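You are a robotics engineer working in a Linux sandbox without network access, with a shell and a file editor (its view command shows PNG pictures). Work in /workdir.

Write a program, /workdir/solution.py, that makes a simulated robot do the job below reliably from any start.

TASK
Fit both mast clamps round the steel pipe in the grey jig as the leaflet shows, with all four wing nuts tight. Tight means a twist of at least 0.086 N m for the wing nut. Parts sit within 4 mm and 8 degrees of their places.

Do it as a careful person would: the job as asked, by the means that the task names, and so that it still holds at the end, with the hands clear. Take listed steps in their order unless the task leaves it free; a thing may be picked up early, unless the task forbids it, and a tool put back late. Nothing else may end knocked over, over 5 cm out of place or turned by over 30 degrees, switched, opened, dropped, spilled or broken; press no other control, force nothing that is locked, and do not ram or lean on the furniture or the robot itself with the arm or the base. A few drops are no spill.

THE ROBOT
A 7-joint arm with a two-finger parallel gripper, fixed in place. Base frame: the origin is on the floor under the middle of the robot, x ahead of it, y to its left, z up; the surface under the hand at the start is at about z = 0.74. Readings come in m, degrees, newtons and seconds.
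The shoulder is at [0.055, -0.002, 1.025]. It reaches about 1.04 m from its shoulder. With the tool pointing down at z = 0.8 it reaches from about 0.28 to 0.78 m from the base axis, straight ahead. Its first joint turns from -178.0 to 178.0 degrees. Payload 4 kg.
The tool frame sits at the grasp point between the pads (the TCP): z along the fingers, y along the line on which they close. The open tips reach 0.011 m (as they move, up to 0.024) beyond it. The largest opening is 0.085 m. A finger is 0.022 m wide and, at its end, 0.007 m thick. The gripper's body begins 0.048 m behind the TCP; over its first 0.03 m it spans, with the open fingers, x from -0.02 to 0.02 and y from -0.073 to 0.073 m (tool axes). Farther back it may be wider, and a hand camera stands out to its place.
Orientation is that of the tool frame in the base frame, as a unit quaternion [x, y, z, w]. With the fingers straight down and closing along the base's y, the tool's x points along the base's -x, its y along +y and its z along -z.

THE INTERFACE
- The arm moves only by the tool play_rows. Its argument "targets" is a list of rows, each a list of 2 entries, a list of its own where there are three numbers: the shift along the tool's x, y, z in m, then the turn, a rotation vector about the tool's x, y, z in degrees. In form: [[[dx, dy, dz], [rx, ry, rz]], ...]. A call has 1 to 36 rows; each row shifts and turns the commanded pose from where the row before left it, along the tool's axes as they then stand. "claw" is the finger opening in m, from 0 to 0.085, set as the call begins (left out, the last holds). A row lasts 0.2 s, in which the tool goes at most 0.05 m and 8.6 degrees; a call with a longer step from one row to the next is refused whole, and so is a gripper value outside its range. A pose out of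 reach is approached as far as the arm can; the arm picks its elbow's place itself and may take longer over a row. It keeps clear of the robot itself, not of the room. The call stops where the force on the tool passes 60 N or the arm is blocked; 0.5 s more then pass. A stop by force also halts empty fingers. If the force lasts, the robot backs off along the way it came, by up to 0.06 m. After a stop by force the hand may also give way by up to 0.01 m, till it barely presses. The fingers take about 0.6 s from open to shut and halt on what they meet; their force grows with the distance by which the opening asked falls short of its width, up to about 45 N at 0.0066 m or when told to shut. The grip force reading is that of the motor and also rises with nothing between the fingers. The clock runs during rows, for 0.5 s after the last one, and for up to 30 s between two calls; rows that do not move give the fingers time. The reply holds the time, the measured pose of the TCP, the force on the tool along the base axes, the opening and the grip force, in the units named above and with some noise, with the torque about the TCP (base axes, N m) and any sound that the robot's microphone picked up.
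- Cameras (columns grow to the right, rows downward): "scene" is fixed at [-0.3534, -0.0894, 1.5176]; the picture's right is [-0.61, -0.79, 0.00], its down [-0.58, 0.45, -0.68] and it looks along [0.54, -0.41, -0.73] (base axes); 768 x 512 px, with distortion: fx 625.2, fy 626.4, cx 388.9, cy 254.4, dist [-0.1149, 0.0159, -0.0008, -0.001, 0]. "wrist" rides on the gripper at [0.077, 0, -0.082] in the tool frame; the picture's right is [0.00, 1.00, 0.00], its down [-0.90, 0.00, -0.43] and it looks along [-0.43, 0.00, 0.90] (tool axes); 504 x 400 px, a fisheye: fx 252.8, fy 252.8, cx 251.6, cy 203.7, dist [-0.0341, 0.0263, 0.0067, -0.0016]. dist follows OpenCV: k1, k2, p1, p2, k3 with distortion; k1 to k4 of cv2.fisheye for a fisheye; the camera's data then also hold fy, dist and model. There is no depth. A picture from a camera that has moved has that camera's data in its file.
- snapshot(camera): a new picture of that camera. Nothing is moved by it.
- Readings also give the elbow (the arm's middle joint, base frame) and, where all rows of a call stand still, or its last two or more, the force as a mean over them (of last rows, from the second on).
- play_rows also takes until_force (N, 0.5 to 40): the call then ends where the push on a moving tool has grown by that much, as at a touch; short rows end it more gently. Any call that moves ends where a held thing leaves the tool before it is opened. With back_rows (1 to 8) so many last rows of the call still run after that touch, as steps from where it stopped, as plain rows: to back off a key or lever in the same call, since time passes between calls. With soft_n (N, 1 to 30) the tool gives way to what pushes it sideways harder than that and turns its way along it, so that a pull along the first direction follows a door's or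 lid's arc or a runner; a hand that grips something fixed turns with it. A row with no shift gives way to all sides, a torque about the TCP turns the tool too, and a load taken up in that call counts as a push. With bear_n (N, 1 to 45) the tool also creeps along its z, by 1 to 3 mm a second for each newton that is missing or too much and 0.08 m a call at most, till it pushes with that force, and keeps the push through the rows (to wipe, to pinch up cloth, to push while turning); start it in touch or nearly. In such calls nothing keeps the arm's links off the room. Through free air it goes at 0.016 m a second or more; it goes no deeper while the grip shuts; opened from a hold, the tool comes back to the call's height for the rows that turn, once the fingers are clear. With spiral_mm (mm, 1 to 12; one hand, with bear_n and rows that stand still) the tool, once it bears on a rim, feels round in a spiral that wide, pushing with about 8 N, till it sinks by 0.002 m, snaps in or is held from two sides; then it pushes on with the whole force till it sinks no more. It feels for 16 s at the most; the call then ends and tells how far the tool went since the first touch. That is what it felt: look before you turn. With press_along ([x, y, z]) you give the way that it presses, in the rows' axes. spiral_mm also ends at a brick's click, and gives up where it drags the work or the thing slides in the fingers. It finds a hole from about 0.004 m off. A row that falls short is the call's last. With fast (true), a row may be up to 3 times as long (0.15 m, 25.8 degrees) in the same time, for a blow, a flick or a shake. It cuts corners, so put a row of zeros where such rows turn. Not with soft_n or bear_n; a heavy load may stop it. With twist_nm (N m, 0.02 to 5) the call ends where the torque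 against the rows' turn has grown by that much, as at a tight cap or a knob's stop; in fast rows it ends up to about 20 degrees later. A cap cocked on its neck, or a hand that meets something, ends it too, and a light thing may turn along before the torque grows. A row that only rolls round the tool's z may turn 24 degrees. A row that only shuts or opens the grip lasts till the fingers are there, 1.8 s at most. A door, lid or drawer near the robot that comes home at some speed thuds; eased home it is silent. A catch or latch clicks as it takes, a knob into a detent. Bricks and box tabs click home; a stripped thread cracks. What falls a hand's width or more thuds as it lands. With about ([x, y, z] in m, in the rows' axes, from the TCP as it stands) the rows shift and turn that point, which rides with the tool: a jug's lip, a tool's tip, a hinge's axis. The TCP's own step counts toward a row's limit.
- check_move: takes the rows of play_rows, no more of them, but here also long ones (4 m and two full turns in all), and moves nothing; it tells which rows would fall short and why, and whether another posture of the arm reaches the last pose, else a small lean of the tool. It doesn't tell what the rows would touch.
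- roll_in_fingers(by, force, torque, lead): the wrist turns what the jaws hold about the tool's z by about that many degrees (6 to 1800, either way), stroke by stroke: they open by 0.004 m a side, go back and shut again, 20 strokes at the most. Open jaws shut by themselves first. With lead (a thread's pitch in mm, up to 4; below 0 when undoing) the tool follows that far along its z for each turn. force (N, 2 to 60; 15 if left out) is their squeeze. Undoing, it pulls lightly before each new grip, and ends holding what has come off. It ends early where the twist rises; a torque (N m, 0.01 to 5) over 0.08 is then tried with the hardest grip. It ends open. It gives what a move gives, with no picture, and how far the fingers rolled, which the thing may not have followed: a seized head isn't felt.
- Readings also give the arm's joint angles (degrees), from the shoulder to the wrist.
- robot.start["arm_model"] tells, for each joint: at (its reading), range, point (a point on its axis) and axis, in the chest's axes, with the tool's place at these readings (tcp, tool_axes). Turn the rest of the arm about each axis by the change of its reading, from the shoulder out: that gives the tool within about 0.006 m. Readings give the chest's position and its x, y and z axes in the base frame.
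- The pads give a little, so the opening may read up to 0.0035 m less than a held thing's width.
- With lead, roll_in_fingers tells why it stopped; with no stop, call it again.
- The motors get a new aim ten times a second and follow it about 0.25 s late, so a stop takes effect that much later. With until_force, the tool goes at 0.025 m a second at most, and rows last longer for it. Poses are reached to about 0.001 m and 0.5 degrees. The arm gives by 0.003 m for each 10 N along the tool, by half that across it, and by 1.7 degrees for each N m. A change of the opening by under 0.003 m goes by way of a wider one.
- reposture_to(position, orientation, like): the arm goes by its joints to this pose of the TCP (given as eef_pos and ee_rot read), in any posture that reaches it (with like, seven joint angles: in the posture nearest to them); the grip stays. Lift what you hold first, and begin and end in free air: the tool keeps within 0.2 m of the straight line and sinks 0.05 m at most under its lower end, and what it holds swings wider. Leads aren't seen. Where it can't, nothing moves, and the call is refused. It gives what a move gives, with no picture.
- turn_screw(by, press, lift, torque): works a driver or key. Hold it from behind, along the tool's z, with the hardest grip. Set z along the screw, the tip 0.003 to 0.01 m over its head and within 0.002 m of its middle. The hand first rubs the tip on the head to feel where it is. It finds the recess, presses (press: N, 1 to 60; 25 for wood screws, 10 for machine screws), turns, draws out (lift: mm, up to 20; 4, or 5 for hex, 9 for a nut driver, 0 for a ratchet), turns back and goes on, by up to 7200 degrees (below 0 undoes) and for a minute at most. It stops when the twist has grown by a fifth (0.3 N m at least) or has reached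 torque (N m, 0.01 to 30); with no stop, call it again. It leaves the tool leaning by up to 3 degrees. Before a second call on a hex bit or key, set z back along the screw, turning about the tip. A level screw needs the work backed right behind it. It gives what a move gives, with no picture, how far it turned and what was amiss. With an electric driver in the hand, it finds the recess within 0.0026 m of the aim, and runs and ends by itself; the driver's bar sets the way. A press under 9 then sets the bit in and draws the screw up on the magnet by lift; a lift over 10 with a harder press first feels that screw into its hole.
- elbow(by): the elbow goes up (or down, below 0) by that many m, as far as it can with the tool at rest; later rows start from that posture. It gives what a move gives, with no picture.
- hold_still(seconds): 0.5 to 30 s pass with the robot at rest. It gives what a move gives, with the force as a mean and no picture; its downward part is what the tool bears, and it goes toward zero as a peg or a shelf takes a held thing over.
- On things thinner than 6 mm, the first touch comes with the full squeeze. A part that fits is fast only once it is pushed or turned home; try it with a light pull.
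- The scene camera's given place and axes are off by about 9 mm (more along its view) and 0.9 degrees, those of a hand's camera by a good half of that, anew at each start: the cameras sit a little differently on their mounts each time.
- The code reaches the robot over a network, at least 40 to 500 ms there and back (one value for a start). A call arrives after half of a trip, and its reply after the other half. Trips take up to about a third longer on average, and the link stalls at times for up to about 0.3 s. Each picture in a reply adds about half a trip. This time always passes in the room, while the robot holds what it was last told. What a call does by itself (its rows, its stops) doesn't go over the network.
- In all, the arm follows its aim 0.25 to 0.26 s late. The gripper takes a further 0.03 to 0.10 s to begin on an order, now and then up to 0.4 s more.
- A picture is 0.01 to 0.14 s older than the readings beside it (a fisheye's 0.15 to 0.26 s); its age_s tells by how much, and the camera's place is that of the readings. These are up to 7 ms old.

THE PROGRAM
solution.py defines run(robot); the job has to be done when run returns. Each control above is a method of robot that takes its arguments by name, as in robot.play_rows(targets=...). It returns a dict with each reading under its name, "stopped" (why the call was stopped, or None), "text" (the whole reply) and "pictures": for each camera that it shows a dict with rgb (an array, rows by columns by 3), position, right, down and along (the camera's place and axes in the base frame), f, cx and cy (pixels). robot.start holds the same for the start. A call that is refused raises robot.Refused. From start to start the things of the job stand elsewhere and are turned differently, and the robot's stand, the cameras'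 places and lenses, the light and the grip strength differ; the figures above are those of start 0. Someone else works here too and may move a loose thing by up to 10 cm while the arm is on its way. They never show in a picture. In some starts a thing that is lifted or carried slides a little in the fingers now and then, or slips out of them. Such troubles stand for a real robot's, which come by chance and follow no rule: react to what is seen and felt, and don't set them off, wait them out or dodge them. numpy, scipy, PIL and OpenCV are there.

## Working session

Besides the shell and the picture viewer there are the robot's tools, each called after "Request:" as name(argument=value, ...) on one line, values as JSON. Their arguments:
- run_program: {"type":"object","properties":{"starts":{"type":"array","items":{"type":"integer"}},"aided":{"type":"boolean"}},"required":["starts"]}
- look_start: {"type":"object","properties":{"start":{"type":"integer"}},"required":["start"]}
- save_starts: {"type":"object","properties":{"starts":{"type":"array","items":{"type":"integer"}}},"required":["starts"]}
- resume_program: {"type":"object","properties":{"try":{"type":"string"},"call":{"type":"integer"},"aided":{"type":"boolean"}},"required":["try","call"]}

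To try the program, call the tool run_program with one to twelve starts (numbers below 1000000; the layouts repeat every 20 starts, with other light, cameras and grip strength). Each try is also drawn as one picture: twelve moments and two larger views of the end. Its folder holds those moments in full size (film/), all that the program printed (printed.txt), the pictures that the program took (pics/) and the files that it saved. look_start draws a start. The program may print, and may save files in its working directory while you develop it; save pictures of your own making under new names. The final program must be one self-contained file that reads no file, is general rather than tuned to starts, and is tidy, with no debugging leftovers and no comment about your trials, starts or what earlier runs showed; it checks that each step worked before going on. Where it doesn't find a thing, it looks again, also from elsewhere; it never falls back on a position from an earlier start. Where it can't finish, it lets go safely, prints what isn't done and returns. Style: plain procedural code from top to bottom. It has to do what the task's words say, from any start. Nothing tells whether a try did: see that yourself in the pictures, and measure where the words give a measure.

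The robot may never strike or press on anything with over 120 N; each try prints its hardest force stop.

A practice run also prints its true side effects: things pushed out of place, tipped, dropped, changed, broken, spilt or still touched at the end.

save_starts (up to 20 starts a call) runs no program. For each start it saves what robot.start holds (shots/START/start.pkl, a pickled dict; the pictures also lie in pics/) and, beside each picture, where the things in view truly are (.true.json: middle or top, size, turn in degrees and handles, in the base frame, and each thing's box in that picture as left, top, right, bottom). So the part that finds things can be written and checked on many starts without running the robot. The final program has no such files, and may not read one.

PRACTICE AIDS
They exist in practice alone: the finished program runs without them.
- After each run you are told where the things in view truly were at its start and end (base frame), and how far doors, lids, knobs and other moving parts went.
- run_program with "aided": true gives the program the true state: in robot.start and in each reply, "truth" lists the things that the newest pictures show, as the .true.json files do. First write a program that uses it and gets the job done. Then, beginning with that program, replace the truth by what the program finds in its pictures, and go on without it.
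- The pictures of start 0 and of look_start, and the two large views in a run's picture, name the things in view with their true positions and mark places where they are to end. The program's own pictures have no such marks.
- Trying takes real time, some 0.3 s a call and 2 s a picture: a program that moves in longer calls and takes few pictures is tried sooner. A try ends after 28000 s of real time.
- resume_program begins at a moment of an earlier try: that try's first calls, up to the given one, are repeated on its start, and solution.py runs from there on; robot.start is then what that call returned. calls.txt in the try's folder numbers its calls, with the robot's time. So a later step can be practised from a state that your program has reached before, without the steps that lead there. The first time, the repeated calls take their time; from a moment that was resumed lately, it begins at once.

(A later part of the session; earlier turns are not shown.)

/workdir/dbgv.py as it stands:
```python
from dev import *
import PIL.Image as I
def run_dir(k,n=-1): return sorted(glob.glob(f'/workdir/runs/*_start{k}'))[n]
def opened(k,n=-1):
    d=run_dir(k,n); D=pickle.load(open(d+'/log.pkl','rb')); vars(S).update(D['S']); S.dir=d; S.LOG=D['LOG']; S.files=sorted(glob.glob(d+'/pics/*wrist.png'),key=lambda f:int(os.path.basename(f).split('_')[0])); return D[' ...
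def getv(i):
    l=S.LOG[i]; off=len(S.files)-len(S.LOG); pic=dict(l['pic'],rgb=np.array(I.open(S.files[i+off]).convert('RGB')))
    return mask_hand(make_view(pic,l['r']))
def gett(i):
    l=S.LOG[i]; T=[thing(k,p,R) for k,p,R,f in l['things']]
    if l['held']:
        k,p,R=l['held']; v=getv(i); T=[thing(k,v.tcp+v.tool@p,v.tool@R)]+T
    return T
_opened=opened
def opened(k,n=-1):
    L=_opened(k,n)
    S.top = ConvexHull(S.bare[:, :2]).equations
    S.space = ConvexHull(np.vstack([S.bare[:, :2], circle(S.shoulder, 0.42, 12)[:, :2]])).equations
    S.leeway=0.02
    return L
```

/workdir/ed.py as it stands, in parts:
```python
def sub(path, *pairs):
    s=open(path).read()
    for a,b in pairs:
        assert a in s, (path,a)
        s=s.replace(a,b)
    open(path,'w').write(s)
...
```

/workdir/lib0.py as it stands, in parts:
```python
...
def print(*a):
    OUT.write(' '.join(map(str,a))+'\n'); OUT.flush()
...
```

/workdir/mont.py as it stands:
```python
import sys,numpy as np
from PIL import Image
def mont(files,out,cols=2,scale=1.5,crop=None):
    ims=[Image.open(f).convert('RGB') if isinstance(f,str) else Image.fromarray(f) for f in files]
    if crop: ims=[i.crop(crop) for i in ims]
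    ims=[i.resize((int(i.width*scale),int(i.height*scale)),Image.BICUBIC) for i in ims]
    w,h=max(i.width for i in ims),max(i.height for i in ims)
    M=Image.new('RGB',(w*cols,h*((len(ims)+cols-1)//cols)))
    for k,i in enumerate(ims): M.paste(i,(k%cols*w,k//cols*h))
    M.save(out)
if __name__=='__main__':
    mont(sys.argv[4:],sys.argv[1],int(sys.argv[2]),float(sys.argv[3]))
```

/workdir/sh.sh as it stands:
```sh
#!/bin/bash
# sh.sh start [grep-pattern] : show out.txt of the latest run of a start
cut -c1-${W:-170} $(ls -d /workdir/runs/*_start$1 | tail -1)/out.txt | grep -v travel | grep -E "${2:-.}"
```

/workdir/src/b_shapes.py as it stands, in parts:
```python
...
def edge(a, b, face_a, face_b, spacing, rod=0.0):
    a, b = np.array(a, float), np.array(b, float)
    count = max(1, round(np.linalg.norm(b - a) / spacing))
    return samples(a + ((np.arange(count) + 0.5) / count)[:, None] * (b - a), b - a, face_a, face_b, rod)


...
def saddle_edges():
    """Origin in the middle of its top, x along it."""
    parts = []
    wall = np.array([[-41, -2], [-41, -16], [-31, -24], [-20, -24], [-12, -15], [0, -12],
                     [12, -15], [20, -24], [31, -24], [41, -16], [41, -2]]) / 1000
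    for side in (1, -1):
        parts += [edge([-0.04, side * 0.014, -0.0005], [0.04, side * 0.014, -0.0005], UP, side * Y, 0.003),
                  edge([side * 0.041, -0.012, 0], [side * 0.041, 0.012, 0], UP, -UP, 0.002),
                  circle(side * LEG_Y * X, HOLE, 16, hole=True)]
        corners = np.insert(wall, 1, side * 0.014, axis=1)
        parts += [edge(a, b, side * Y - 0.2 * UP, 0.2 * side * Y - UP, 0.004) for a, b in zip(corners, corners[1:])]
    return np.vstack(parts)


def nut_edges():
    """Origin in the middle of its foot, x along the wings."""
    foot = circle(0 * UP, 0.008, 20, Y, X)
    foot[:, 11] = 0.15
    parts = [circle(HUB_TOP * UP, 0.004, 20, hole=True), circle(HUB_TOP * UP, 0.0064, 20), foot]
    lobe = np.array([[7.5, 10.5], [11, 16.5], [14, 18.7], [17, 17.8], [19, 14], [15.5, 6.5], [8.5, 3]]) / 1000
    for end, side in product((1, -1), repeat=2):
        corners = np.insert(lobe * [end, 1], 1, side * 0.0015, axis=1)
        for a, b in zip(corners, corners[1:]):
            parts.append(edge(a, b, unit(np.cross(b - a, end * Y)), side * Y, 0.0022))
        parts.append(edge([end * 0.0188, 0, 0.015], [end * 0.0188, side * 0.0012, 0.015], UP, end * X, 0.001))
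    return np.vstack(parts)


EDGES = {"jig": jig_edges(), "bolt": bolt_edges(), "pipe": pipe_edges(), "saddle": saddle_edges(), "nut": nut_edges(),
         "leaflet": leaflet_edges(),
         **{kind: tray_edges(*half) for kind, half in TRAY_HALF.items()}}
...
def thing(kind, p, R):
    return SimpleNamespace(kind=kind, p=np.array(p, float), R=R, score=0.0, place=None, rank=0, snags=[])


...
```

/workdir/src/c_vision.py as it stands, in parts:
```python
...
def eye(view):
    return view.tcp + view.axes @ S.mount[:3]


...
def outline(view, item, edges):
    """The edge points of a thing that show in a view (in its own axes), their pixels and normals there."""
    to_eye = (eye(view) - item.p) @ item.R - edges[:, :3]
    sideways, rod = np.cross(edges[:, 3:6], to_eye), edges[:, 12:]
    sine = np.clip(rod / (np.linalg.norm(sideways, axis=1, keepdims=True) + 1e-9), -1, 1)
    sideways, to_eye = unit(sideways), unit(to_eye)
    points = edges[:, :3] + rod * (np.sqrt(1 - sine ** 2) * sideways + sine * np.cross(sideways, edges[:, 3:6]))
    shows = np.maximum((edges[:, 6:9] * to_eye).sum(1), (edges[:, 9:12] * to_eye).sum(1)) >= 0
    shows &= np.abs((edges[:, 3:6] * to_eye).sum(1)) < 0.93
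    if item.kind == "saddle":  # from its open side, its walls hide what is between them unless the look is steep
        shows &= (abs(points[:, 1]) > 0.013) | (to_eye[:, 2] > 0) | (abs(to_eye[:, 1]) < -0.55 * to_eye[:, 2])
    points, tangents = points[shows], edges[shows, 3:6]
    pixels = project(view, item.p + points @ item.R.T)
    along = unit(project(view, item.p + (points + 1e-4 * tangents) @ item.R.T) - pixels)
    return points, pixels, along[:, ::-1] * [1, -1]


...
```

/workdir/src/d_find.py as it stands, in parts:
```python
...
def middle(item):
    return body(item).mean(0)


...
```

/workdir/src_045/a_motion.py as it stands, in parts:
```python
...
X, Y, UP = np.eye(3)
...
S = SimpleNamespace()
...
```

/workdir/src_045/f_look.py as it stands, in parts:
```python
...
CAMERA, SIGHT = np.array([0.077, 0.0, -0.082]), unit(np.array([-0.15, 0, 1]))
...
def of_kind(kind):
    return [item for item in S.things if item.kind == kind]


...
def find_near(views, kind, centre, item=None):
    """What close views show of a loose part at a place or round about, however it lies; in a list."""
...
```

```bash
cd /workdir; cp final_045.py solution.py; for k in 138 125; do echo == $k; W=130 ./sh.sh $k '##|STAGE|RECOV|SETBACK|chosen|located|lowered|NOT G|hold|before'; done; for k in 120 134 135; do echo == $k;  W=130 ./sh.sh $k 'STAGE|RECOV|SETBACK|chosen|located|lowered|NOT G|hold|before|, in ' ; done
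```

```text
== 138
0 p-1 ## survey ()
54 p10 ## stage (1,)
65 p12 located saddle [ 0.4031 -0.3714  0.7643] [-0.    0.02  1.  ] 0.78 [0.88 0.91] vs [-0.1  0.5  0.3] tilt 0
65 p12 STAGE up None
65 p12 ## take_back ()
73 p14 located saddle [ 0.4032 -0.3714  0.7637] [-0.01  0.01  1.  ] 0.8 [0.89 0.91] vs [ 0.1  0.4 -0.3] tilt 0
73 p14 chosen saddle 0.028 True True [-47.  45.   0.  94.   1.  42. -14.]
80 p15 before grip saddle 0.91 0.93 vs [-0.   0.4 -0. ] tilt 0
91 p16 hold saddle 0.0281 0.82 0.88 [0.2 0.  0.6] [-0.  -1.2  0. ] vs [-0.2  0.5  0.1] tilt 0
91 p16 RECOVERED
99 p16 lowered 0.3 [0.0, 0.5, 1.1]
102 p16 ## stage (2,)
110 p18 located saddle [ 0.4034 -0.3725  0.7641] [-0.   -0.02  1.  ] 0.8 [0.91 0.91] vs [ 0.6 -0.4  0.1] tilt 0
110 p18 STAGE up (0.028, 'up')
118 p19 before grip saddle 0.92 0.94 vs [ 0.7 -0.5 -0.2] tilt 0
129 p20 hold saddle 0.028 0.88 0.88 [ 0.1 -0.  -0. ] [ 0.  -0.3  0. ] vs [-0.1  0.   0.5] tilt 0
132 p20 SETBACK a move was stopped: stopped in row 10: the held thing left the tool; the commanded pose is now the measured one
136 p20 ## stage (2,)
141 p22 located saddle [ 0.3973 -0.3992  0.7642] [-0.  0.  1.] 0.84 [0.93 0.95] vs [ 0.2 -0.2  0.2] tilt 0
141 p22 STAGE up (0.028, 'up')
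148 p23 before grip saddle 0.92 0.89 vs [ 0.3 -0.2  0. ] tilt 0
157 p24 hold saddle 0.0284 0.89 0.9 [ 0.  -0.   0.3] [-0.  -1.4 -0. ] vs [ 0.2  0.1 -0.5] tilt 0
162 p24 SETBACK a move was stopped: stopped in row 19: the held thing left the tool; the commanded pose is now the measured one
166 p24 ## stage (2,)
172 p26 SETBACK the saddle is not where it was
176 p26 ## stage (2,)
249 p44 located saddle [ 0.623  -0.4558  0.7681] [ 0.01 -0.04  1.  ] 0.83 [0.97 0.97] vs [ 0.  -0.2  0.1] tilt 0
249 p44 STAGE up (0.082, 'side')
257 p45 before grip saddle 0.96 0.95 vs [ 0.  -0.2  0.5] tilt 0
270 p46 hold saddle 0.0819 0.93 0.94 [-0.4  0.1  0.4] [ 0.   0.6 -0. ] vs [-0.   0.3  1.3] tilt 0
284 p46 lowered 0.4 [0.3, 0.0, -0.5]
365 p64 located saddle [ 0.4126 -0.4711  0.7541] [ 0.01  1.   -0.01] 0.68 [0.82 0.78] vs [-0.9  0.2  0.3] tilt 90
365 p64 STAGED side
365 p64 ## take_back ()
373 p66 located saddle [ 0.4127 -0.4711  0.7543] [ 0.  1. -0.] 0.65 [0.85 0.71] vs [-0.8  0.2  0.3] tilt 90
373 p66 chosen saddle 0.082 True False [-70.  63.   0.  67. -37.  68. -52.]
380 p67 before grip saddle 0.53 0.12 vs [  4.2 -71.8  -0. ] tilt 90
380 p67 SETBACK the saddle has moved
384 p67 ## take_back ()
392 p69 located saddle [ 0.4097 -0.3999  0.7513] [ 0.02 -1.    0.01] 0.69 [0.83 0.84] vs [ 0.5  0.3 -2.8] tilt 90
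399 p71 located saddle [ 0.4089 -0.4009  0.7547] [ 0.01 -1.   -0.  ] 0.74 [0.83 0.83] vs [-0.4 -0.7  0.7] tilt 90
399 p71 chosen saddle 0.082 True False [-67.  58.   0.  79. -38.  64. -46.]
405 p72 before grip saddle 0.85 0.91 vs [ 0.  -0.9  0.1] tilt 90
415 p73 hold saddle 0.0819 0.85 0.86 [-0.  -0.1  0.7] [-0.  -1.6 -0. ] vs [-1.3 -0.8  0.1] tilt 90
432 p73 lowered 0.5 [0.2, 0.7, -0.6]
452 p75 located saddle [ 0.4191 -0.4665  0.7638] [-0.01  0.01  1.  ] 0.82 [0.93 0.92] vs [ 0.3 -0.4 -0.2] tilt 0
452 p75 chosen saddle 0.028 True True [-53.  53.   0.  74.  -1.  53. -88.]
457 p76 before grip saddle 0.94 0.97 vs [ 0.2 -0.3 -0.2] tilt 0
467 p77 hold saddle 0.0279 0.88 0.9 [0.2 0.2 0.4] [ 0.  -0.5  0. ] vs [ 0.1 -0.5  0.8] tilt 0
467 p77 RECOVERED
475 p77 lowered 1.3 [-0.1, 0.5, 0.9]
478 p77 ## withdraw ()
== 125
0 p-1 ## survey ()
56 p11 ## stage (1,)
72 p13 located saddle [ 0.8402 -0.2363  0.7683] [-0.   -0.02  1.  ] 0.81 [0.88 0.95] vs [0.4 0.8 0.3] tilt 0
72 p13 STAGE up (0.028, 'end')
79 p14 before grip saddle 0.93 0.95 vs [0.2 0.9 0.6] tilt 0
91 p15 hold saddle 0.0279 0.89 0.93 [ 0.3  0.3 -0.2] [ 0.   2.9 -0. ] vs [-0.5  0.6  0.3] tilt 0
96 p15 SETBACK a move was stopped: stopped in row 9: the held thing left the tool; the commanded pose is now the measured one
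100 p15 ## stage (1,)
108 p17 located saddle [ 0.8305 -0.2286  0.7695] [-0.01 -0.06  1.  ] 0.78 [0.98 0.82] vs [1.2 0.4 1.5] tilt 0
115 p19 located saddle [ 0.8297 -0.229   0.7691] [ 0.01 -0.03  1.  ] 0.81 [0.93 0.98] vs [-0.1  0.1  1.1] tilt 0
115 p19 STAGE up (0.028, 'end')
122 p20 before grip saddle 0.96 0.98 vs [-0.1  0.2  1.1] tilt 0
133 p21 hold saddle 0.0278 0.91 0.95 [-0.2  0.2 -0. ] [-0.  -2.2 -0. ] vs [0.1 0.4 0.5] tilt 0
145 p21 lowered -0.1 [0.5, 0.6, -0.4]
156 p23 located saddle [ 0.6092 -0.0251  0.7811] [1.   0.01 0.  ] 0.58 [0.61 0.77] vs [ 0.6 -0.1  0. ] tilt 90
156 p23 STAGE end (0.028, 'back')
165 p24 before grip saddle 0.79 0.86 vs [ 0.3 -0.2 -0.4] tilt 90
175 p25 hold saddle 0.0278 0.87 0.9 [-0.1  0.1 -0.9] [-0.   2.4 -0. ] vs [ 0.2 -0.   0. ] tilt 90
190 p25 lowered -0.7 [-0.4, 0.5, 0.5]
209 p27 located saddle [ 0.6096 -0.0214  0.7417] [-0.   -0.01 -1.  ] 0.68 [0.84 0.83] vs [-0.4 -0.3  1.7] tilt 180
209 p27 STAGED back
209 p27 ## take_back ()
218 p29 located saddle [ 0.6094 -0.0217  0.7419] [-0.03 -0.06 -1.  ] 0.65 [0.86 0.84] vs [-0.9  0.1  1.9] tilt 180
218 p29 chosen saddle 0.028 True False [  1.  44.   0. 130.  -9. -31.   8.]
234 p30 before grip saddle 0.83 0.77 vs [-0.9  0.   2. ] tilt 180
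244 p31 hold saddle 0.0279 0.74 0.83 [ 0.8 -0.1 -2.3] [-0.   5.3  0. ] vs [-0.7 -0.5 -0. ] tilt 180
260 p31 lowered -0.0 [0.6, -0.4, -0.5]
272 p33 located saddle [ 0.6091 -0.0311  0.7817] [1.   0.   0.02] 0.56 [0.61 0.69] vs [-0.3 -2.2  0.4] tilt 90
272 p33 chosen saddle 0.028 True False [-28.  66.   0.  68. -47.  80. -41.]
286 p34 before grip saddle 0.84 0.96 vs [-0.2  3.5 -0.3] tilt 90
295 p35 hold saddle 0.028 0.93 0.94 [0.4 0.1 0.1] [-0.   0.3 -0. ] vs [0.5 3.4 1. ] tilt 90
310 p35 lowered -3.0 [-0.4, 0.1, -0.7]
329 p37 located saddle [ 0.6104 -0.0206  0.7644] [ 0.01 -0.02  1.  ] 0.76 [0.9  0.96] vs [-0.5  0.2  0.4] tilt 0
329 p37 chosen saddle 0.028 True True [-1. 49.  0. 84.  2. 47. -1.]
336 p38 before grip saddle 0.9 0.82 vs [-0.3  0.1  0.3] tilt 0
346 p38 SETBACK a move was stopped: stopped in row 1: the held thing left the tool; the commanded pose is now the measured one
351 p38 ## take_back ()
359 p40 located saddle [ 0.6083 -0.0857  0.741 ] [-0.02  0.04 -1.  ] 0.59 [0.79 0.69] vs [ 0.5 -0.2  1. ] tilt 180
367 p42 located saddle [ 0.6077 -0.0853  0.7416] [ 0.02  0.05 -1.  ] 0.69 [0.84 0.8 ] vs [-0.6  0.2  1.6] tilt 180
367 p42 chosen saddle 0.028 True False [-18.  44.   0. 127.  29. -28.  -3.]
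383 p43 before grip saddle 0.81 0.8 vs [-0.6 -0.   1.6] tilt 180
393 p44 hold saddle 0.0283 0.8 0.84 [-0.4 -0.  -1.7] [0.  5.5 0. ] vs [ 0.4 -0.3 -0. ] tilt 180
412 p44 lowered -0.0 [-0.6, 0.3, 0.2]
425 p46 located saddle [0.6139 0.0105 0.7504] [-0.1  -0.05  0.99] 0.46 [0.83 0.72] vs [  0.4  -3.7 -13.5] tilt 180
436 p48 located saddle [0.6137 0.0126 0.7405] [ 0.03 -0.01 -1.  ] 0.61 [0.83 0.78] vs [-0.2 -0.8  0.5] tilt 180
436 p48 chosen saddle 0.028 True False [-21.  59.   0.  77. -41.  64. 132.]
446 p49 before grip saddle 0.79 0.8 vs [-0.2 -0.8  0.8] tilt 180
455 p50 hold saddle 0.0281 0.72 0.76 [-0.1  0.3 -0. ] [ 0.  -0.2 -0. ] vs [-0.9 -0.4  1.1] tilt 180
471 p50 lowered -0.1 [0.5, 0.5, 0.7]
485 p52 located saddle [ 0.6081 -0.0006  0.7823] [-1.    0.01  0.06] 0.58 [0.63 0.69] vs [-0.1  1.4  0.6] tilt 90
485 p52 chosen saddle 0.028 True False [25. 63.  0. 74. 48. 75. 42.]
497 p53 before grip saddle 0.84 0.97 vs [ 0.7 -2.7 -0.3] tilt 90
508 p54 hold saddle 0.028 0.85 0.88 [0.5 0.2 0.1] [ 0.  -0.2 -0. ] vs [ 0.4 -2.4  0.8] tilt 90
523 p54 lowered -1.6 [0.9, 0.1, 0.7]
542 p56 located saddle [ 0.6102 -0.011   0.7643] [ 0.   -0.02  1.  ] 0.75 [0.9  0.95] vs [ 0.2 -0.3  0.3] tilt 0
542 p56 chosen saddle 0.028 True True [-0. 49.  0. 84.  2. 48. -2.]
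549 p57 before grip saddle 0.89 0.83 vs [ 0.4 -0.4  0.2] tilt 0
561 p58 hold saddle 0.0282 0.68 0.82 [-0.2  0.3  1.7] [ 0.  -0.2 -0. ] vs [-0.5  0.3  1.2] tilt 0
561 p58 RECOVERED
568 p58 lowered 1.0 [1.1, -0.1, 0.4]
571 p58 ## withdraw ()
== 120
74 p12 located saddle [-0.0445 -0.4032  0.7638] [0.01 0.02 1.  ] 0.8 [0.88 0.95] vs [ 0.3 -0.3 -0.2] tilt 0
74 p12 STAGE up (0.028, 'end')
86 p13 before grip saddle 0.89 0.86 vs [ 0.2 -0.3 -0.1] tilt 0
101 p14 hold saddle 0.0279 0.77 0.81 [-0.2  0.   0.4] [-0.  3.  0.] vs [ 0.3 -0.4 -0.4] tilt 0
122 p14 lowered 0.5 [-0.6, 0.0, 0.0]
  File "solution.py", line 2107, in run
  File "solution.py", line 2154, in _run
  File "solution.py", line 2031, in attempt
  File "solution.py", line 2130, in stage
  File "solution.py", line 1456, in locate
  File "solution.py", line 1414, in find_near
  File "solution.py", line 858, in tumbled
  File "solution.py", line 620, in fit_edges
  File "solution.py", line 592, in edge_offsets
  File "solution.py", line 549, in pick_pixels
== 134
64 p12 located saddle [0.4228 0.235  0.7661] [ 0.08 -0.02  1.  ] 0.83 [0.89 0.96] vs [ 0.6 -0.4  0.2] tilt 4
64 p12 STAGE up (0.028, 'end')
71 p13 before grip saddle 0.86 0.73 vs [ 0.5 -0.4 -0.1] tilt 4
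  File "solution.py", line 2107, in run
  File "solution.py", line 2154, in _run
  File "solution.py", line 2031, in attempt
  File "solution.py", line 2144, in stage
    grasp(item, c[0], views); lift(item); check_hold(item); put_down(item, c[1], 0.008); item.rank = -5
  File "solution.py", line 1595, in check_hold
    best, before = slid(item, whole), carried(item)
  File "solution.py", line 1578, in slid
  File "solution.py", line 583, in agreement
  File "solution.py", line 571, in edge_match
  File "solution.py", line 548, in pick_pixels
== 135
70 p12 located saddle [ 0.5953 -0.2518  0.764 ] [ 0.01 -0.01  1.  ] 0.84 [0.88 0.9 ] vs [0.4 0.2 0. ] tilt 0
70 p12 STAGE up (0.028, 'end')
77 p13 before grip saddle 0.9 0.94 vs [0.3 0.1 0.1] tilt 0
89 p14 hold saddle 0.0278 0.87 0.89 [-0.8 -0.2  0.6] [-0.  -0.1  0. ] vs [0.2 0.2 1. ] tilt 0
100 p14 lowered -0.8 [1.3, 0.6, -0.2]
  File "solution.py", line 2107, in run
  File "solution.py", line 2154, in _run
  File "solution.py", line 2031, in attempt
  File "solution.py", line 2130, in stage
  File "solution.py", line 1456, in locate
  File "solution.py", line 1414, in find_near
  File "solution.py", line 858, in tumbled
  File "solution.py", line 637, in fit_edges
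  File "solution.py", line 583, in agreement
  File "solution.py", line 571, in edge_match
  File "solution.py", line 548, in pick_pixels
```

```bash
cd /workdir; for k in 123 130 128 136 131; do echo == $k; W=110 ./sh.sh $k 'STAGED|RECOV|SETBACK|NOT G|hold|before' | cut -d' ' -f3- | cut -c1-42 | tr '\n' ';'; echo; done; grep -n -B6 -A1 "left the tool" runs/046_start138/rows.txt | cut -c1-230
```

```text
== 123
before grip saddle 0.89 0.91 vs [-0.2 -0.2;hold saddle 0.028 0.87 0.88 [-0.2 -0.2  0.;before grip saddle 0.78 0.87 vs [ 0.6  0.2;hold saddle 0.0279 0.84 0.91 [ 0.9 -0.2  0;STAGED back;before grip saddle 0.82 0.83 vs [-0.3  0.9;hold saddle 0.0282 0.69 0.79 [ 0.8 -0.2  0;before grip saddle 0.77 0.96 vs [1.5 0.  0;hold saddle 0.0278 0.92 0.93 [ 0.4 -0.1  0;before grip saddle 0.89 0.88 vs [-0.   0.1;hold saddle 0.0279 0.84 0.85 [-0.3 -0.   0;RECOVERED;before grip saddle 0.88 0.87 vs [ 0.3 -0.2;hold saddle 0.0281 0.71 0.85 [-0.1 -0.   1;before grip saddle 0.89 0.87 vs [ 0.1 -0.2;hold saddle 0.082 0.72 0.79 [ 0.1 -0.1 -0.;STAGED side;before grip saddle 0.82 0.9 vs [-0.   0.4 ;hold saddle 0.082 0.94 0.98 [-0.5  0.  -0.;before grip saddle 0.89 0.85 vs [0.4 0.3 0;hold saddle 0.0279 0.78 0.82 [-0.1 -0.1  1;RECOVERED;
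== 130
before grip saddle 0.92 0.95 vs [ 0.2  0.2;hold saddle 0.0285 0.84 0.89 [-0.8 -0.2 -0;before grip saddle 0.77 0.89 vs [-0.2  0.5;hold saddle 0.0282 0.96 0.97 [ 0.5 -0.   0;STAGED back;before grip saddle 0.82 0.81 ;hold saddle 0.0281 0.78 0.84 [ 0.8 -0.3 -0;before grip saddle 0.55 0.5 vs [-0.1 -0.  ;hold saddle 0.0284 0.93 0.93 [-0.1  0.   0;before grip saddle 0.92 0.89 vs [ 0.1 -0.3;hold saddle 0.0279 0.62 0.83 [0.  0.1 2.5];RECOVERED;before grip saddle 0.94 0.95 vs [-0.1  0. ;hold saddle 0.0821 0.91 0.92 [-0.7 -0.   0;STAGED side;before grip saddle 0.84 0.9 vs [-0.3 -0.2 ;hold saddle 0.082 0.92 0.92 [-0.2 -0.1  0.;before grip saddle 0.88 0.85 vs [-0.2  0. ;hold saddle 0.0283 0.73 0.81 [-0.1 -0.1  1;RECOVERED;
== 128
before grip saddle 0.93 0.94 vs [ 0.5 -0.1;hold saddle 0.0279 0.87 0.88 [-0.5 -0.1  0;before grip saddle 0.81 0.89 vs [ 0.2  0.1;hold saddle 0.0282 0.9 0.9 [-0.   0.1 -0.3;STAGED back;before grip saddle 0.83 0.8 vs [ 0.6 -0.  ;hold saddle 0.0278 0.8 0.81 [ 0.7 -0.1 -1.;before grip saddle 0.88 0.97 vs [1.8 1.2 0;hold saddle 0.028 0.88 0.91 [-0.1 -0.1 -0.;before grip saddle 0.9 0.88 vs [-0.1 -0.3 ;hold saddle 0.0277 0.84 0.87 [-0.3  0.1  1;RECOVERED;before grip saddle 0.89 0.87 vs [-0.4 -0.2;hold saddle 0.082 0.81 0.84 [-0.9 -0.1  0.;STAGED side;before grip saddle 0.86 0.89 vs [-0.   0.1;hold saddle 0.0822 0.92 0.94 [-0.8 -0.1  0;before grip saddle 0.91 0.88 vs [-0.2  0.3;hold saddle 0.028 0.85 0.86 [-0.2  0.1  0.;RECOVERED;
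== 136
before grip saddle 0.89 0.91 vs [-0.5  0.1;hold saddle 0.028 0.87 0.88 [-0.2  0.2  0.;before grip saddle 0.53 0.44 vs [-0.5 -0.2;hold saddle 0.028 0.81 0.89 [0.7 0.  0.6] ;STAGED back;before grip saddle 0.83 0.81 vs [-0.5  0.6;hold saddle 0.0277 0.75 0.76 [ 0.   0.  -0;before grip saddle 0.76 0.94 vs [ 1.7 -0.4;hold saddle 0.0277 0.96 0.97 [0.2 0.1 0.3];before grip saddle 0.9 0.86 vs [-0.  -0.3 ;hold saddle 0.0282 0.79 0.83 [-0.1  0.1  1;RECOVERED;before grip saddle 0.88 0.85 vs [-0.2 -0.8;hold saddle 0.0279 0.71 0.84 [0.1 0.2 1.5];before grip saddle 0.88 0.86 vs [-0.1  0. ;hold saddle 0.0819 0.72 0.82 [0.8 0.2 0.2];STAGED side;before grip saddle 0.8 0.84 vs [-0.5  0.6 ;hold saddle 0.0823 0.85 0.93 [-0.7 -0.  -0;before grip saddle 0.92 0.97 vs [ 0.1 -0.2;hold saddle 0.0282 0.91 0.92 [0.  0.2 0.1];RECOVERED;
== 131
before grip saddle 0.97 0.97 vs [ 0.  -0.4;hold saddle 0.028 0.96 0.97 [-0.8 -0.1  0.;before grip saddle 0.77 0.88 vs [ 0.9  0.6;hold saddle 0.028 0.9 0.93 [ 0.8 -0.1  0.7;STAGED back;before grip saddle 0.82 0.81 ;hold saddle 0.0278 0.83 0.83 [ 0.5  0.  -0;before grip saddle 0.62 0.71 vs [0.4 0.4 2;hold saddle 0.0279 0.64 0.92 [ 2.5 -0.1  2;before grip saddle 0.89 0.87 vs [ 0.4  0.3;hold saddle 0.028 0.74 0.85 [0.1 0.1 1.7] ;RECOVERED;before grip saddle 0.89 0.88 vs [-0.3 -0.1;hold saddle 0.0278 0.81 0.84 [-0.1  0.1  0;before grip saddle 0.9 0.89 vs [ 0.1 -0.1 ;hold saddle 0.0824 0.82 0.82 [0.2 0.  0.2];STAGED side;before grip saddle 0.87 0.89 vs [0.4 0.4 0;hold saddle 0.0821 0.95 0.93 [-0.1  0.   0;before grip saddle 0.85 0.79 vs [0.4 0.4 0;hold saddle 0.0279 0.82 0.82 [0.1 0.  0.3];RECOVERED;
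105-    125.1 rows 2 {} [0.4033, -0.373, 0.7812] e [-0.7 -0.3  0.7] [-0.1 -0.2  0.3] F [0.0, 0.7, -0.2] [-0.01, 0.01, -0.03] op 0.0448 q [-52  45  -7  93   7  43 -18] [-47  45   0  93   0  42 -12] 
106-    126.5 rows 3 {'claw': 0.018000000000000002} [0.4033, -0.373, 0.7811] e [-0.7 -0.3  0.6] [ 0.  -0.2  0.3] F [-0.5, -0.6, 0.5] [0.0, -0.01, 0.02] op 0.028 q [-52  45  -7  93   7  43 -18] [-47  45   0  93   0  42 -12] mean fo
107-    128.1 rows 5 {} [0.4029, -0.3731, 0.8158] e [-1.1 -0.4  0.3] [-0.1 -0.2  0.3] F [-0.1, -0.3, -0.3] [0.03, -0.02, -0.02] op 0.028 q [-52  42  -7  92   6  47 -17] [-47  41   0  92   0  47 -12] 
108-    128.9 rows 1 {} [0.403, -0.373, 0.8157] e [-1.  -0.3  0.2] [-0.1 -0.2  0.3] F [-0.2, 0.0, -1.3] [0.01, 0.04, -0.01] op 0.028 q [-52  42  -7  92   6  47 -17] [-47  41   0  92   0  47 -12] mean force: [0.04, 0.1, -0.97]
109-hold saddle 0.028 0.88 0.88 [ 0.1 -0.  -0. ] [ 0.  -0.3  0. ] vs [-0.1  0.   0.5] tilt 0
110-travel 15 0.03 0.019 top 0.83
111:    131.5 rows 16 {} [0.4126, -0.4225, 0.8327] e [-6.2 42.9 11.3] [ -0.    0.1 -39.5] F [0.0, 0.7, -0.1] [0.02, 0.0, 0.01] op 0.0176 q [-48  44   4  81  -4  54 -50] [-50  44   0  81   0  54 -53] stopped in row 10: the held thi
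112:SETBACK a move was stopped: stopped in row 10: the held thing left the tool; the commanded pose is now the measured one
113-    132.9 rows 3 {'claw': 0.0296} [0.4126, -0.4224, 0.8327] e [0.  0.1 0. ] [ 0.2 -0.   0. ] F [-0.8, -0.6, 0.9] [-0.04, -0.03, -0.03] op 0.0299 q [-48  44   4  81  -4  54 -50] [-50  44   0  81   0  54 -53] mean force: [0.03, 
--
133-    153.0 rows 2 {} [0.3974, -0.3985, 0.7808] e [ 0.1  0.7 -0.6] [-0.1  0.   0.3] F [0.9, -0.6, 0.5] [0.01, -0.03, 0.04] op 0.0452 q [-56  47 -10  89  11  45  -1] [-50  46   0  90   0  44   7] 
134-    154.6 rows 3 {'claw': 0.018000000000000002} [0.3975, -0.3985, 0.7809] e [ 0.2  0.7 -0.5] [-0.1  0.   0.1] F [-0.3, -0.1, 0.0] [-0.01, 0.0, -0.03] op 0.0284 q [-56  47 -10  89  11  45  -1] [-50  46   0  90   0  44   7] mean
135-    156.2 rows 5 {} [0.3976, -0.3986, 0.8162] e [ 0.3  0.6 -0.2] [-0.1  0.   0.1] F [0.6, 0.3, -1.4] [-0.01, 0.0, 0.0] op 0.0284 q [-57  44 -12  88  11  49  -1] [-50  43   0  89   0  49   7] 
136-    157.0 rows 1 {} [0.3972, -0.3988, 0.8157] e [-0.1  0.4 -0.7] [-0.1  0.   0.1] F [1.0, 0.7, -0.8] [0.0, 0.05, 0.01] op 0.0284 q [-57  44 -12  88  11  49  -1] [-50  43   0  89   0  49   7] mean force: [0.39, -0.06, -0.7]
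137-hold saddle 0.0284 0.89 0.9 [ 0.  -0.   0.3] [-0.  -1.4 -0. ] vs [ 0.2  0.1 -0.5] tilt 0
138-travel 18 0.03 0.019 top 0.83
139:    161.8 rows 19 {} [0.4197, -0.4634, 0.8199] e [ 0.9  2.  -1.5] [-0.1 -0.  -0.2] F [0.6, 0.2, -0.1] [0.02, 0.04, 0.01] op 0.018 q [-45  50  14  73 -12  59 -82] [-52  50   0  72   0  58 -90] heard: thud, thud | stopped in row
140:SETBACK a move was stopped: stopped in row 19: the held thing left the tool; the commanded pose is now the measured one
141-    163.1 rows 3 {'claw': 0.03} [0.4197, -0.4634, 0.8198] e [ 0.   0.  -0.1] [0. 0. 0.] F [0.1, 1.0, 0.8] [0.01, -0.01, -0.01] op 0.03 q [-45  50  14  73 -12  59 -82] [-52  50   0  72   0  58 -90] mean force: [0.16, -0.01, -0.
```

View /workdir/runs/046_start138/film.png

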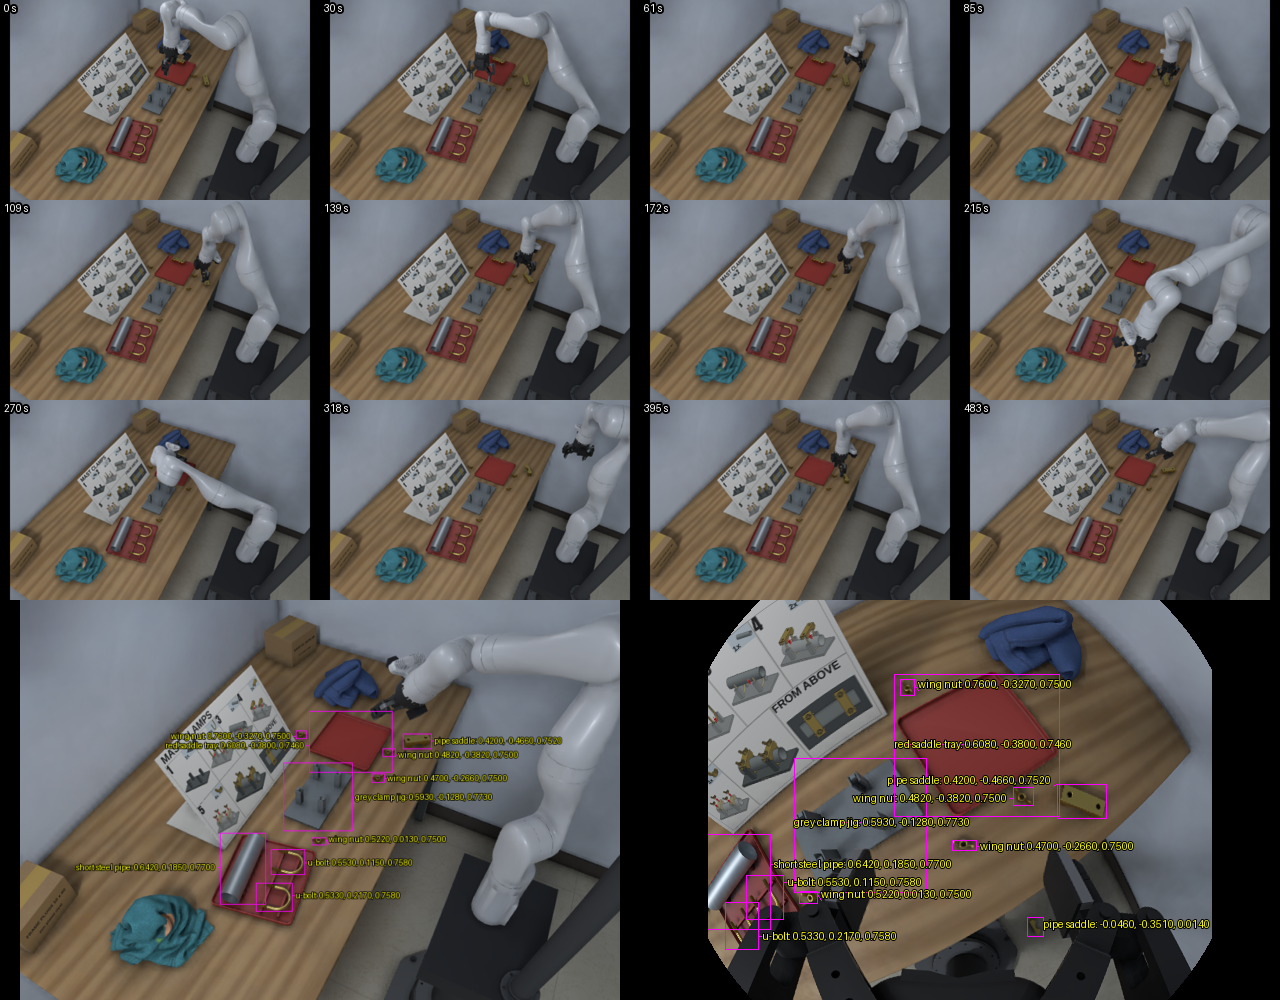

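```bash
cd /workdir; PYTHONPATH=. python - <<'E'
from ed import *
sub('src/b_shapes.py',('''        parts += [edge(a, b, side * Y - 0.2 * UP, 0.2 * side * Y - UP, 0.004) for a, b in zip(corners, corners[1:])]
''','''        for a, b in zip(corners, corners[1:]):
            rim = np.sign(a[0]) * X if a[0] == b[0] else -UP
            parts.append(edge(a, b, side * Y - 0.2 * UP, rim + 0.2 * side * Y, 0.004))
'''))
sub('src/c_vision.py',('''    if item.kind == "saddle":  # from its open side, its walls hide what is between them unless the look is steep
        shows &= (abs(points[:, 1]) > 0.013) | (to_eye[:, 2] > 0) | (abs(to_eye[:, 1]) < -0.55 * to_eye[:, 2])
''','''    if item.kind == "saddle":  # on its open side, its walls hide what is between them from a slanting look
        outward = np.maximum(-to_eye[:, 2], np.sign(points[:, 0]) * to_eye[:, 0])
        shows &= (abs(points[:, 1]) > 0.013) | (to_eye[:, 2] > 0) | (abs(to_eye[:, 1]) < 0.55 * outward)
'''))
E
cat > t53.py <<'E'
import dev,sys
from dbgv import *
L=opened(135); v=getv(0); rng=np.random.default_rng(0); m=999
for _ in range(20000):
    it=thing('saddle',eye(v)+v.axes[:,2]*rng.uniform(.03,.3),Rotation.random(random_state=rng).as_matrix()); m=min(m,len(outline(v,it,EDGES['saddle'])[0]))
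print('fewest',m)
def nm(R): 
    z=R[2]; return 'up' if z[2]>.7 else 'back' if z[2]<-.7 else 'side' if abs(z[1])>.7 else 'end'
import re
for k in (120,135,125,130,136,131,128,123):
    L=opened(k); out=open(S.dir+'/out.txt').read()
    idx=[int(x) for x in re.findall(r' p(\d+) located',out)]+([len(L)-1] if k in (120,135) else [])
    s=''
    for i in idx:
        S.things=[thing(*x[:3]) for x in L[i]['things']]; V=[getv(i-1),getv(i)]
        it=min(of_kind('saddle'),key=lambda t:np.linalg.norm(np.cross(t.p-eye(V[1]),V[1].tool@SIGHT)))
        T=[t for t in L[i]['truth'] if t['name']=='pipe saddle']
        if not T: continue
        t=min(T,key=lambda t:np.linalg.norm(t['centre']-it.p))
        if t['tilt']<10 and i!=idx[0]: continue
        f=find_near(V,'saddle',middle(it),it)[0]
        s+=' | %d %s/%d %.2f e%.1f t%.0f'%(i,nm(f.R),t['tilt'],f.score,np.linalg.norm(f.p-.012*f.R[:,2]-t['centre'])*1e3,np.degrees(np.arccos(abs(f.R[2]).max())))
    print(k,s,flush=True)
E
time python t53.py; python - <<'E'
import glob
from mont import mont
F=sorted(glob.glob('/workdir/runs/046_start125/pics/*wrist.png'))[1:]
mont([F[i] for i in (30,31,32,33,43,44,45,46)],'/workdir/m.png',4,.9)
E
grep -A14 "lowered -0.0 \[-0.6, 0.3" runs/046_start125/rows.txt | cut -c1-200
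```

```text
fewest 0
120  | 12 up/0 0.92 e0.5 t1 | 16 end/90 0.64 e2.0 t2
135  | 12 up/0 0.89 e0.4 t1 | 16 end/90 0.57 e0.7 t0
125  | 13 up/0 0.91 e0.9 t1 | 23 end/90 0.75 e0.3 t1 | 27 back/180 0.84 e1.8 t1 | 29 back/180 0.85 e2.0 t4 | 33 end/90 0.76 e0.8 t2 | 40 back/180 0.75 e1.0 t3 | 42 back/180 0.83 e1.8 t2 | 46 up/180 0.78 e14.0 t6 | 48 back/180 0.82 e0.9 t2 | 52 end/90 0.78 e1.6 t2
130  | 12 up/0 0.91 e0.4 t1 | 16 end/90 0.68 e3.1 t1 | 26 end/90 0.70 e2.4 t3 | 38 side/90 0.80 e0.4 t1 | 40 side/90 0.80 e0.5 t1
136  | 12 up/0 0.88 e0.7 t3 | 16 end/90 0.68 e1.1 t0 | 20 back/180 0.86 e1.7 t1 | 22 back/180 0.84 e2.2 t2 | 26 end/90 0.68 e2.1 t2 | 42 side/90 0.77 e0.7 t2 | 44 side/90 0.76 e1.3 t2
131  | 12 up/4 0.97 e0.7 t5 | 16 end/90 0.68 e1.2 t2 | 26 end/90 0.76 e1.7 t3 | 42 side/90 0.83 e0.6 t4 | 44 side/90 0.82 e1.1 t6
128  | 12 up/0 0.93 e0.7 t1 | 16 end/90 0.76 e0.6 t0 | 20 back/180 0.83 e1.7 t1 | 22 back/180 0.85 e2.2 t2 | 26 end/90 0.77 e2.2 t3 | 38 side/90 0.83 e1.0 t3 | 40 side/90 0.84 e0.6 t3
123  | 12 up/0 0.87 e0.4 t2 | 16 end/90 0.67 e0.6 t1 | 20 back/180 0.83 e1.1 t1 | 22 back/180 0.83 e2.5 t2 | 26 end/90 0.66 e1.7 t2 | 42 side/90 0.71 e1.1 t2 | 44 side/90 0.75 e0.6 t1
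lowered -0.0 [-0.6, 0.3, 0.2]
    413.7 rows 3 {'claw': 0.044} [0.6071, -0.0646, 0.8147] e [-0.4 -0.1 -0. ] [ 0.  -0.4 -0.2] F [0.0, 0.4, 0.1] [-0.01, 0.01, 0.02] op 0.0443 q [-31  64   1  68 -48  83 -42] [-31  64   0  68 -47  83 
    415.3 rows 5 {} [0.6055, -0.0893, 0.8327] e [ 0.  -0.7  0.3] [-0.  -0.3 -0.2] F [0.9, 0.0, -0.1] [0.0, -0.01, -0.02] op 0.0443 q [-32  64   1  64 -46  87 -43] [-33  64   0  64 -46  86 -44] 
travel 15 0.03 0.019 top 0.861
    419.3 rows 16 {'claw': 0.085} [0.5654, -0.0112, 0.8586] e [ 0.2 -0.7  0.8] [ 0.3  0.2 -0.3] F [-0.9, 0.4, -0.6] [-0.04, 0.03, -0.02] op 0.0849 q [  4  37   9  90  -7  52 -26] [ -1  37   0  90   0 
    420.1 rows 1 {} [0.5654, -0.0112, 0.8586] e [ 0.2 -0.7  0.8] [ 0.3  0.2 -0.3] F [-0.2, 0.4, 0.6] [0.0, -0.03, -0.02] op 0.0849 q [  4  37   9  90  -7  52 -26] [ -1  37   0  90   0  52 -32] mean fo
travel 14 0.03 0.019 top 0.861
    424.1 rows 15 {'claw': 0.085} [0.6253, 0.0043, 0.8616] e [-0.3 -0.3  0.3] [-0.1 -0.4 -0.3] F [-0.2, 0.0, -0.7] [0.02, 0.03, 0.01] op 0.0849 q [  20   41   32   90  -29   47 -102] [   1   38    0  
    424.9 rows 1 {} [0.6253, 0.0044, 0.8614] e [-0.3 -0.2  0.1] [-0.1 -0.4 -0.4] F [-0.3, -0.3, 0.6] [0.0, -0.01, -0.01] op 0.0849 q [  20   41   32   90  -29   47 -102] [   1   38    0   89    1   43
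located saddle [0.6139 0.0105 0.7504] [-0.1  -0.05  0.99] 0.46 [0.83 0.72] vs [  0.4  -3.7 -13.5] tilt 180
    426.6 elbow [0.625, 0.0047, 0.8619] e [-0.6  0.1  0.6] [-0.1 -0.4 -0.4] F [0.0, -0.1, 0.6] [-0.03, 0.02, 0.0] op 0.0849 q [  17   40   26   90  -24   46 -106] [   1   38    0   89    1   43 -125] 
travel 5 0.0238 0.019 top 0.857
    428.5 rows 6 {'claw': 0.085} [0.639, 0.0563, 0.8195] e [-1.1 -0.   0.7] [-0.  -0.2  0.1] F [0.9, 0.5, 0.5] [0.01, -0.03, 0.01] op 0.0849 q [  18   50   25   75  -22   59 -109] [   5   49    0   74
    429.3 rows 1 {} [0.6391, 0.0564, 0.8199] e [-1.   0.1  1.1] [ 0.1 -0.2  0.1] F [1.2, 1.2, 0.0] [0.03, 0.03, 0.03] op 0.0849 q [  18   50   25   75  -22   59 -109] [   6   49    0   74    0   57 -1
    430.9 elbow [0.6395, 0.057, 0.8197] e [-0.6  0.7  0.9] [ 0.  -0.3 -0.5] F [0.4, -0.4, 0.3] [0.02, 0.02, 0.03] op 0.0849 q [  13   49   15   74  -14   58 -115] [   6   49    0   74    0   57 -124] 
real	0m25.422s
user	0m24.919s
sys	0m0.311s
```

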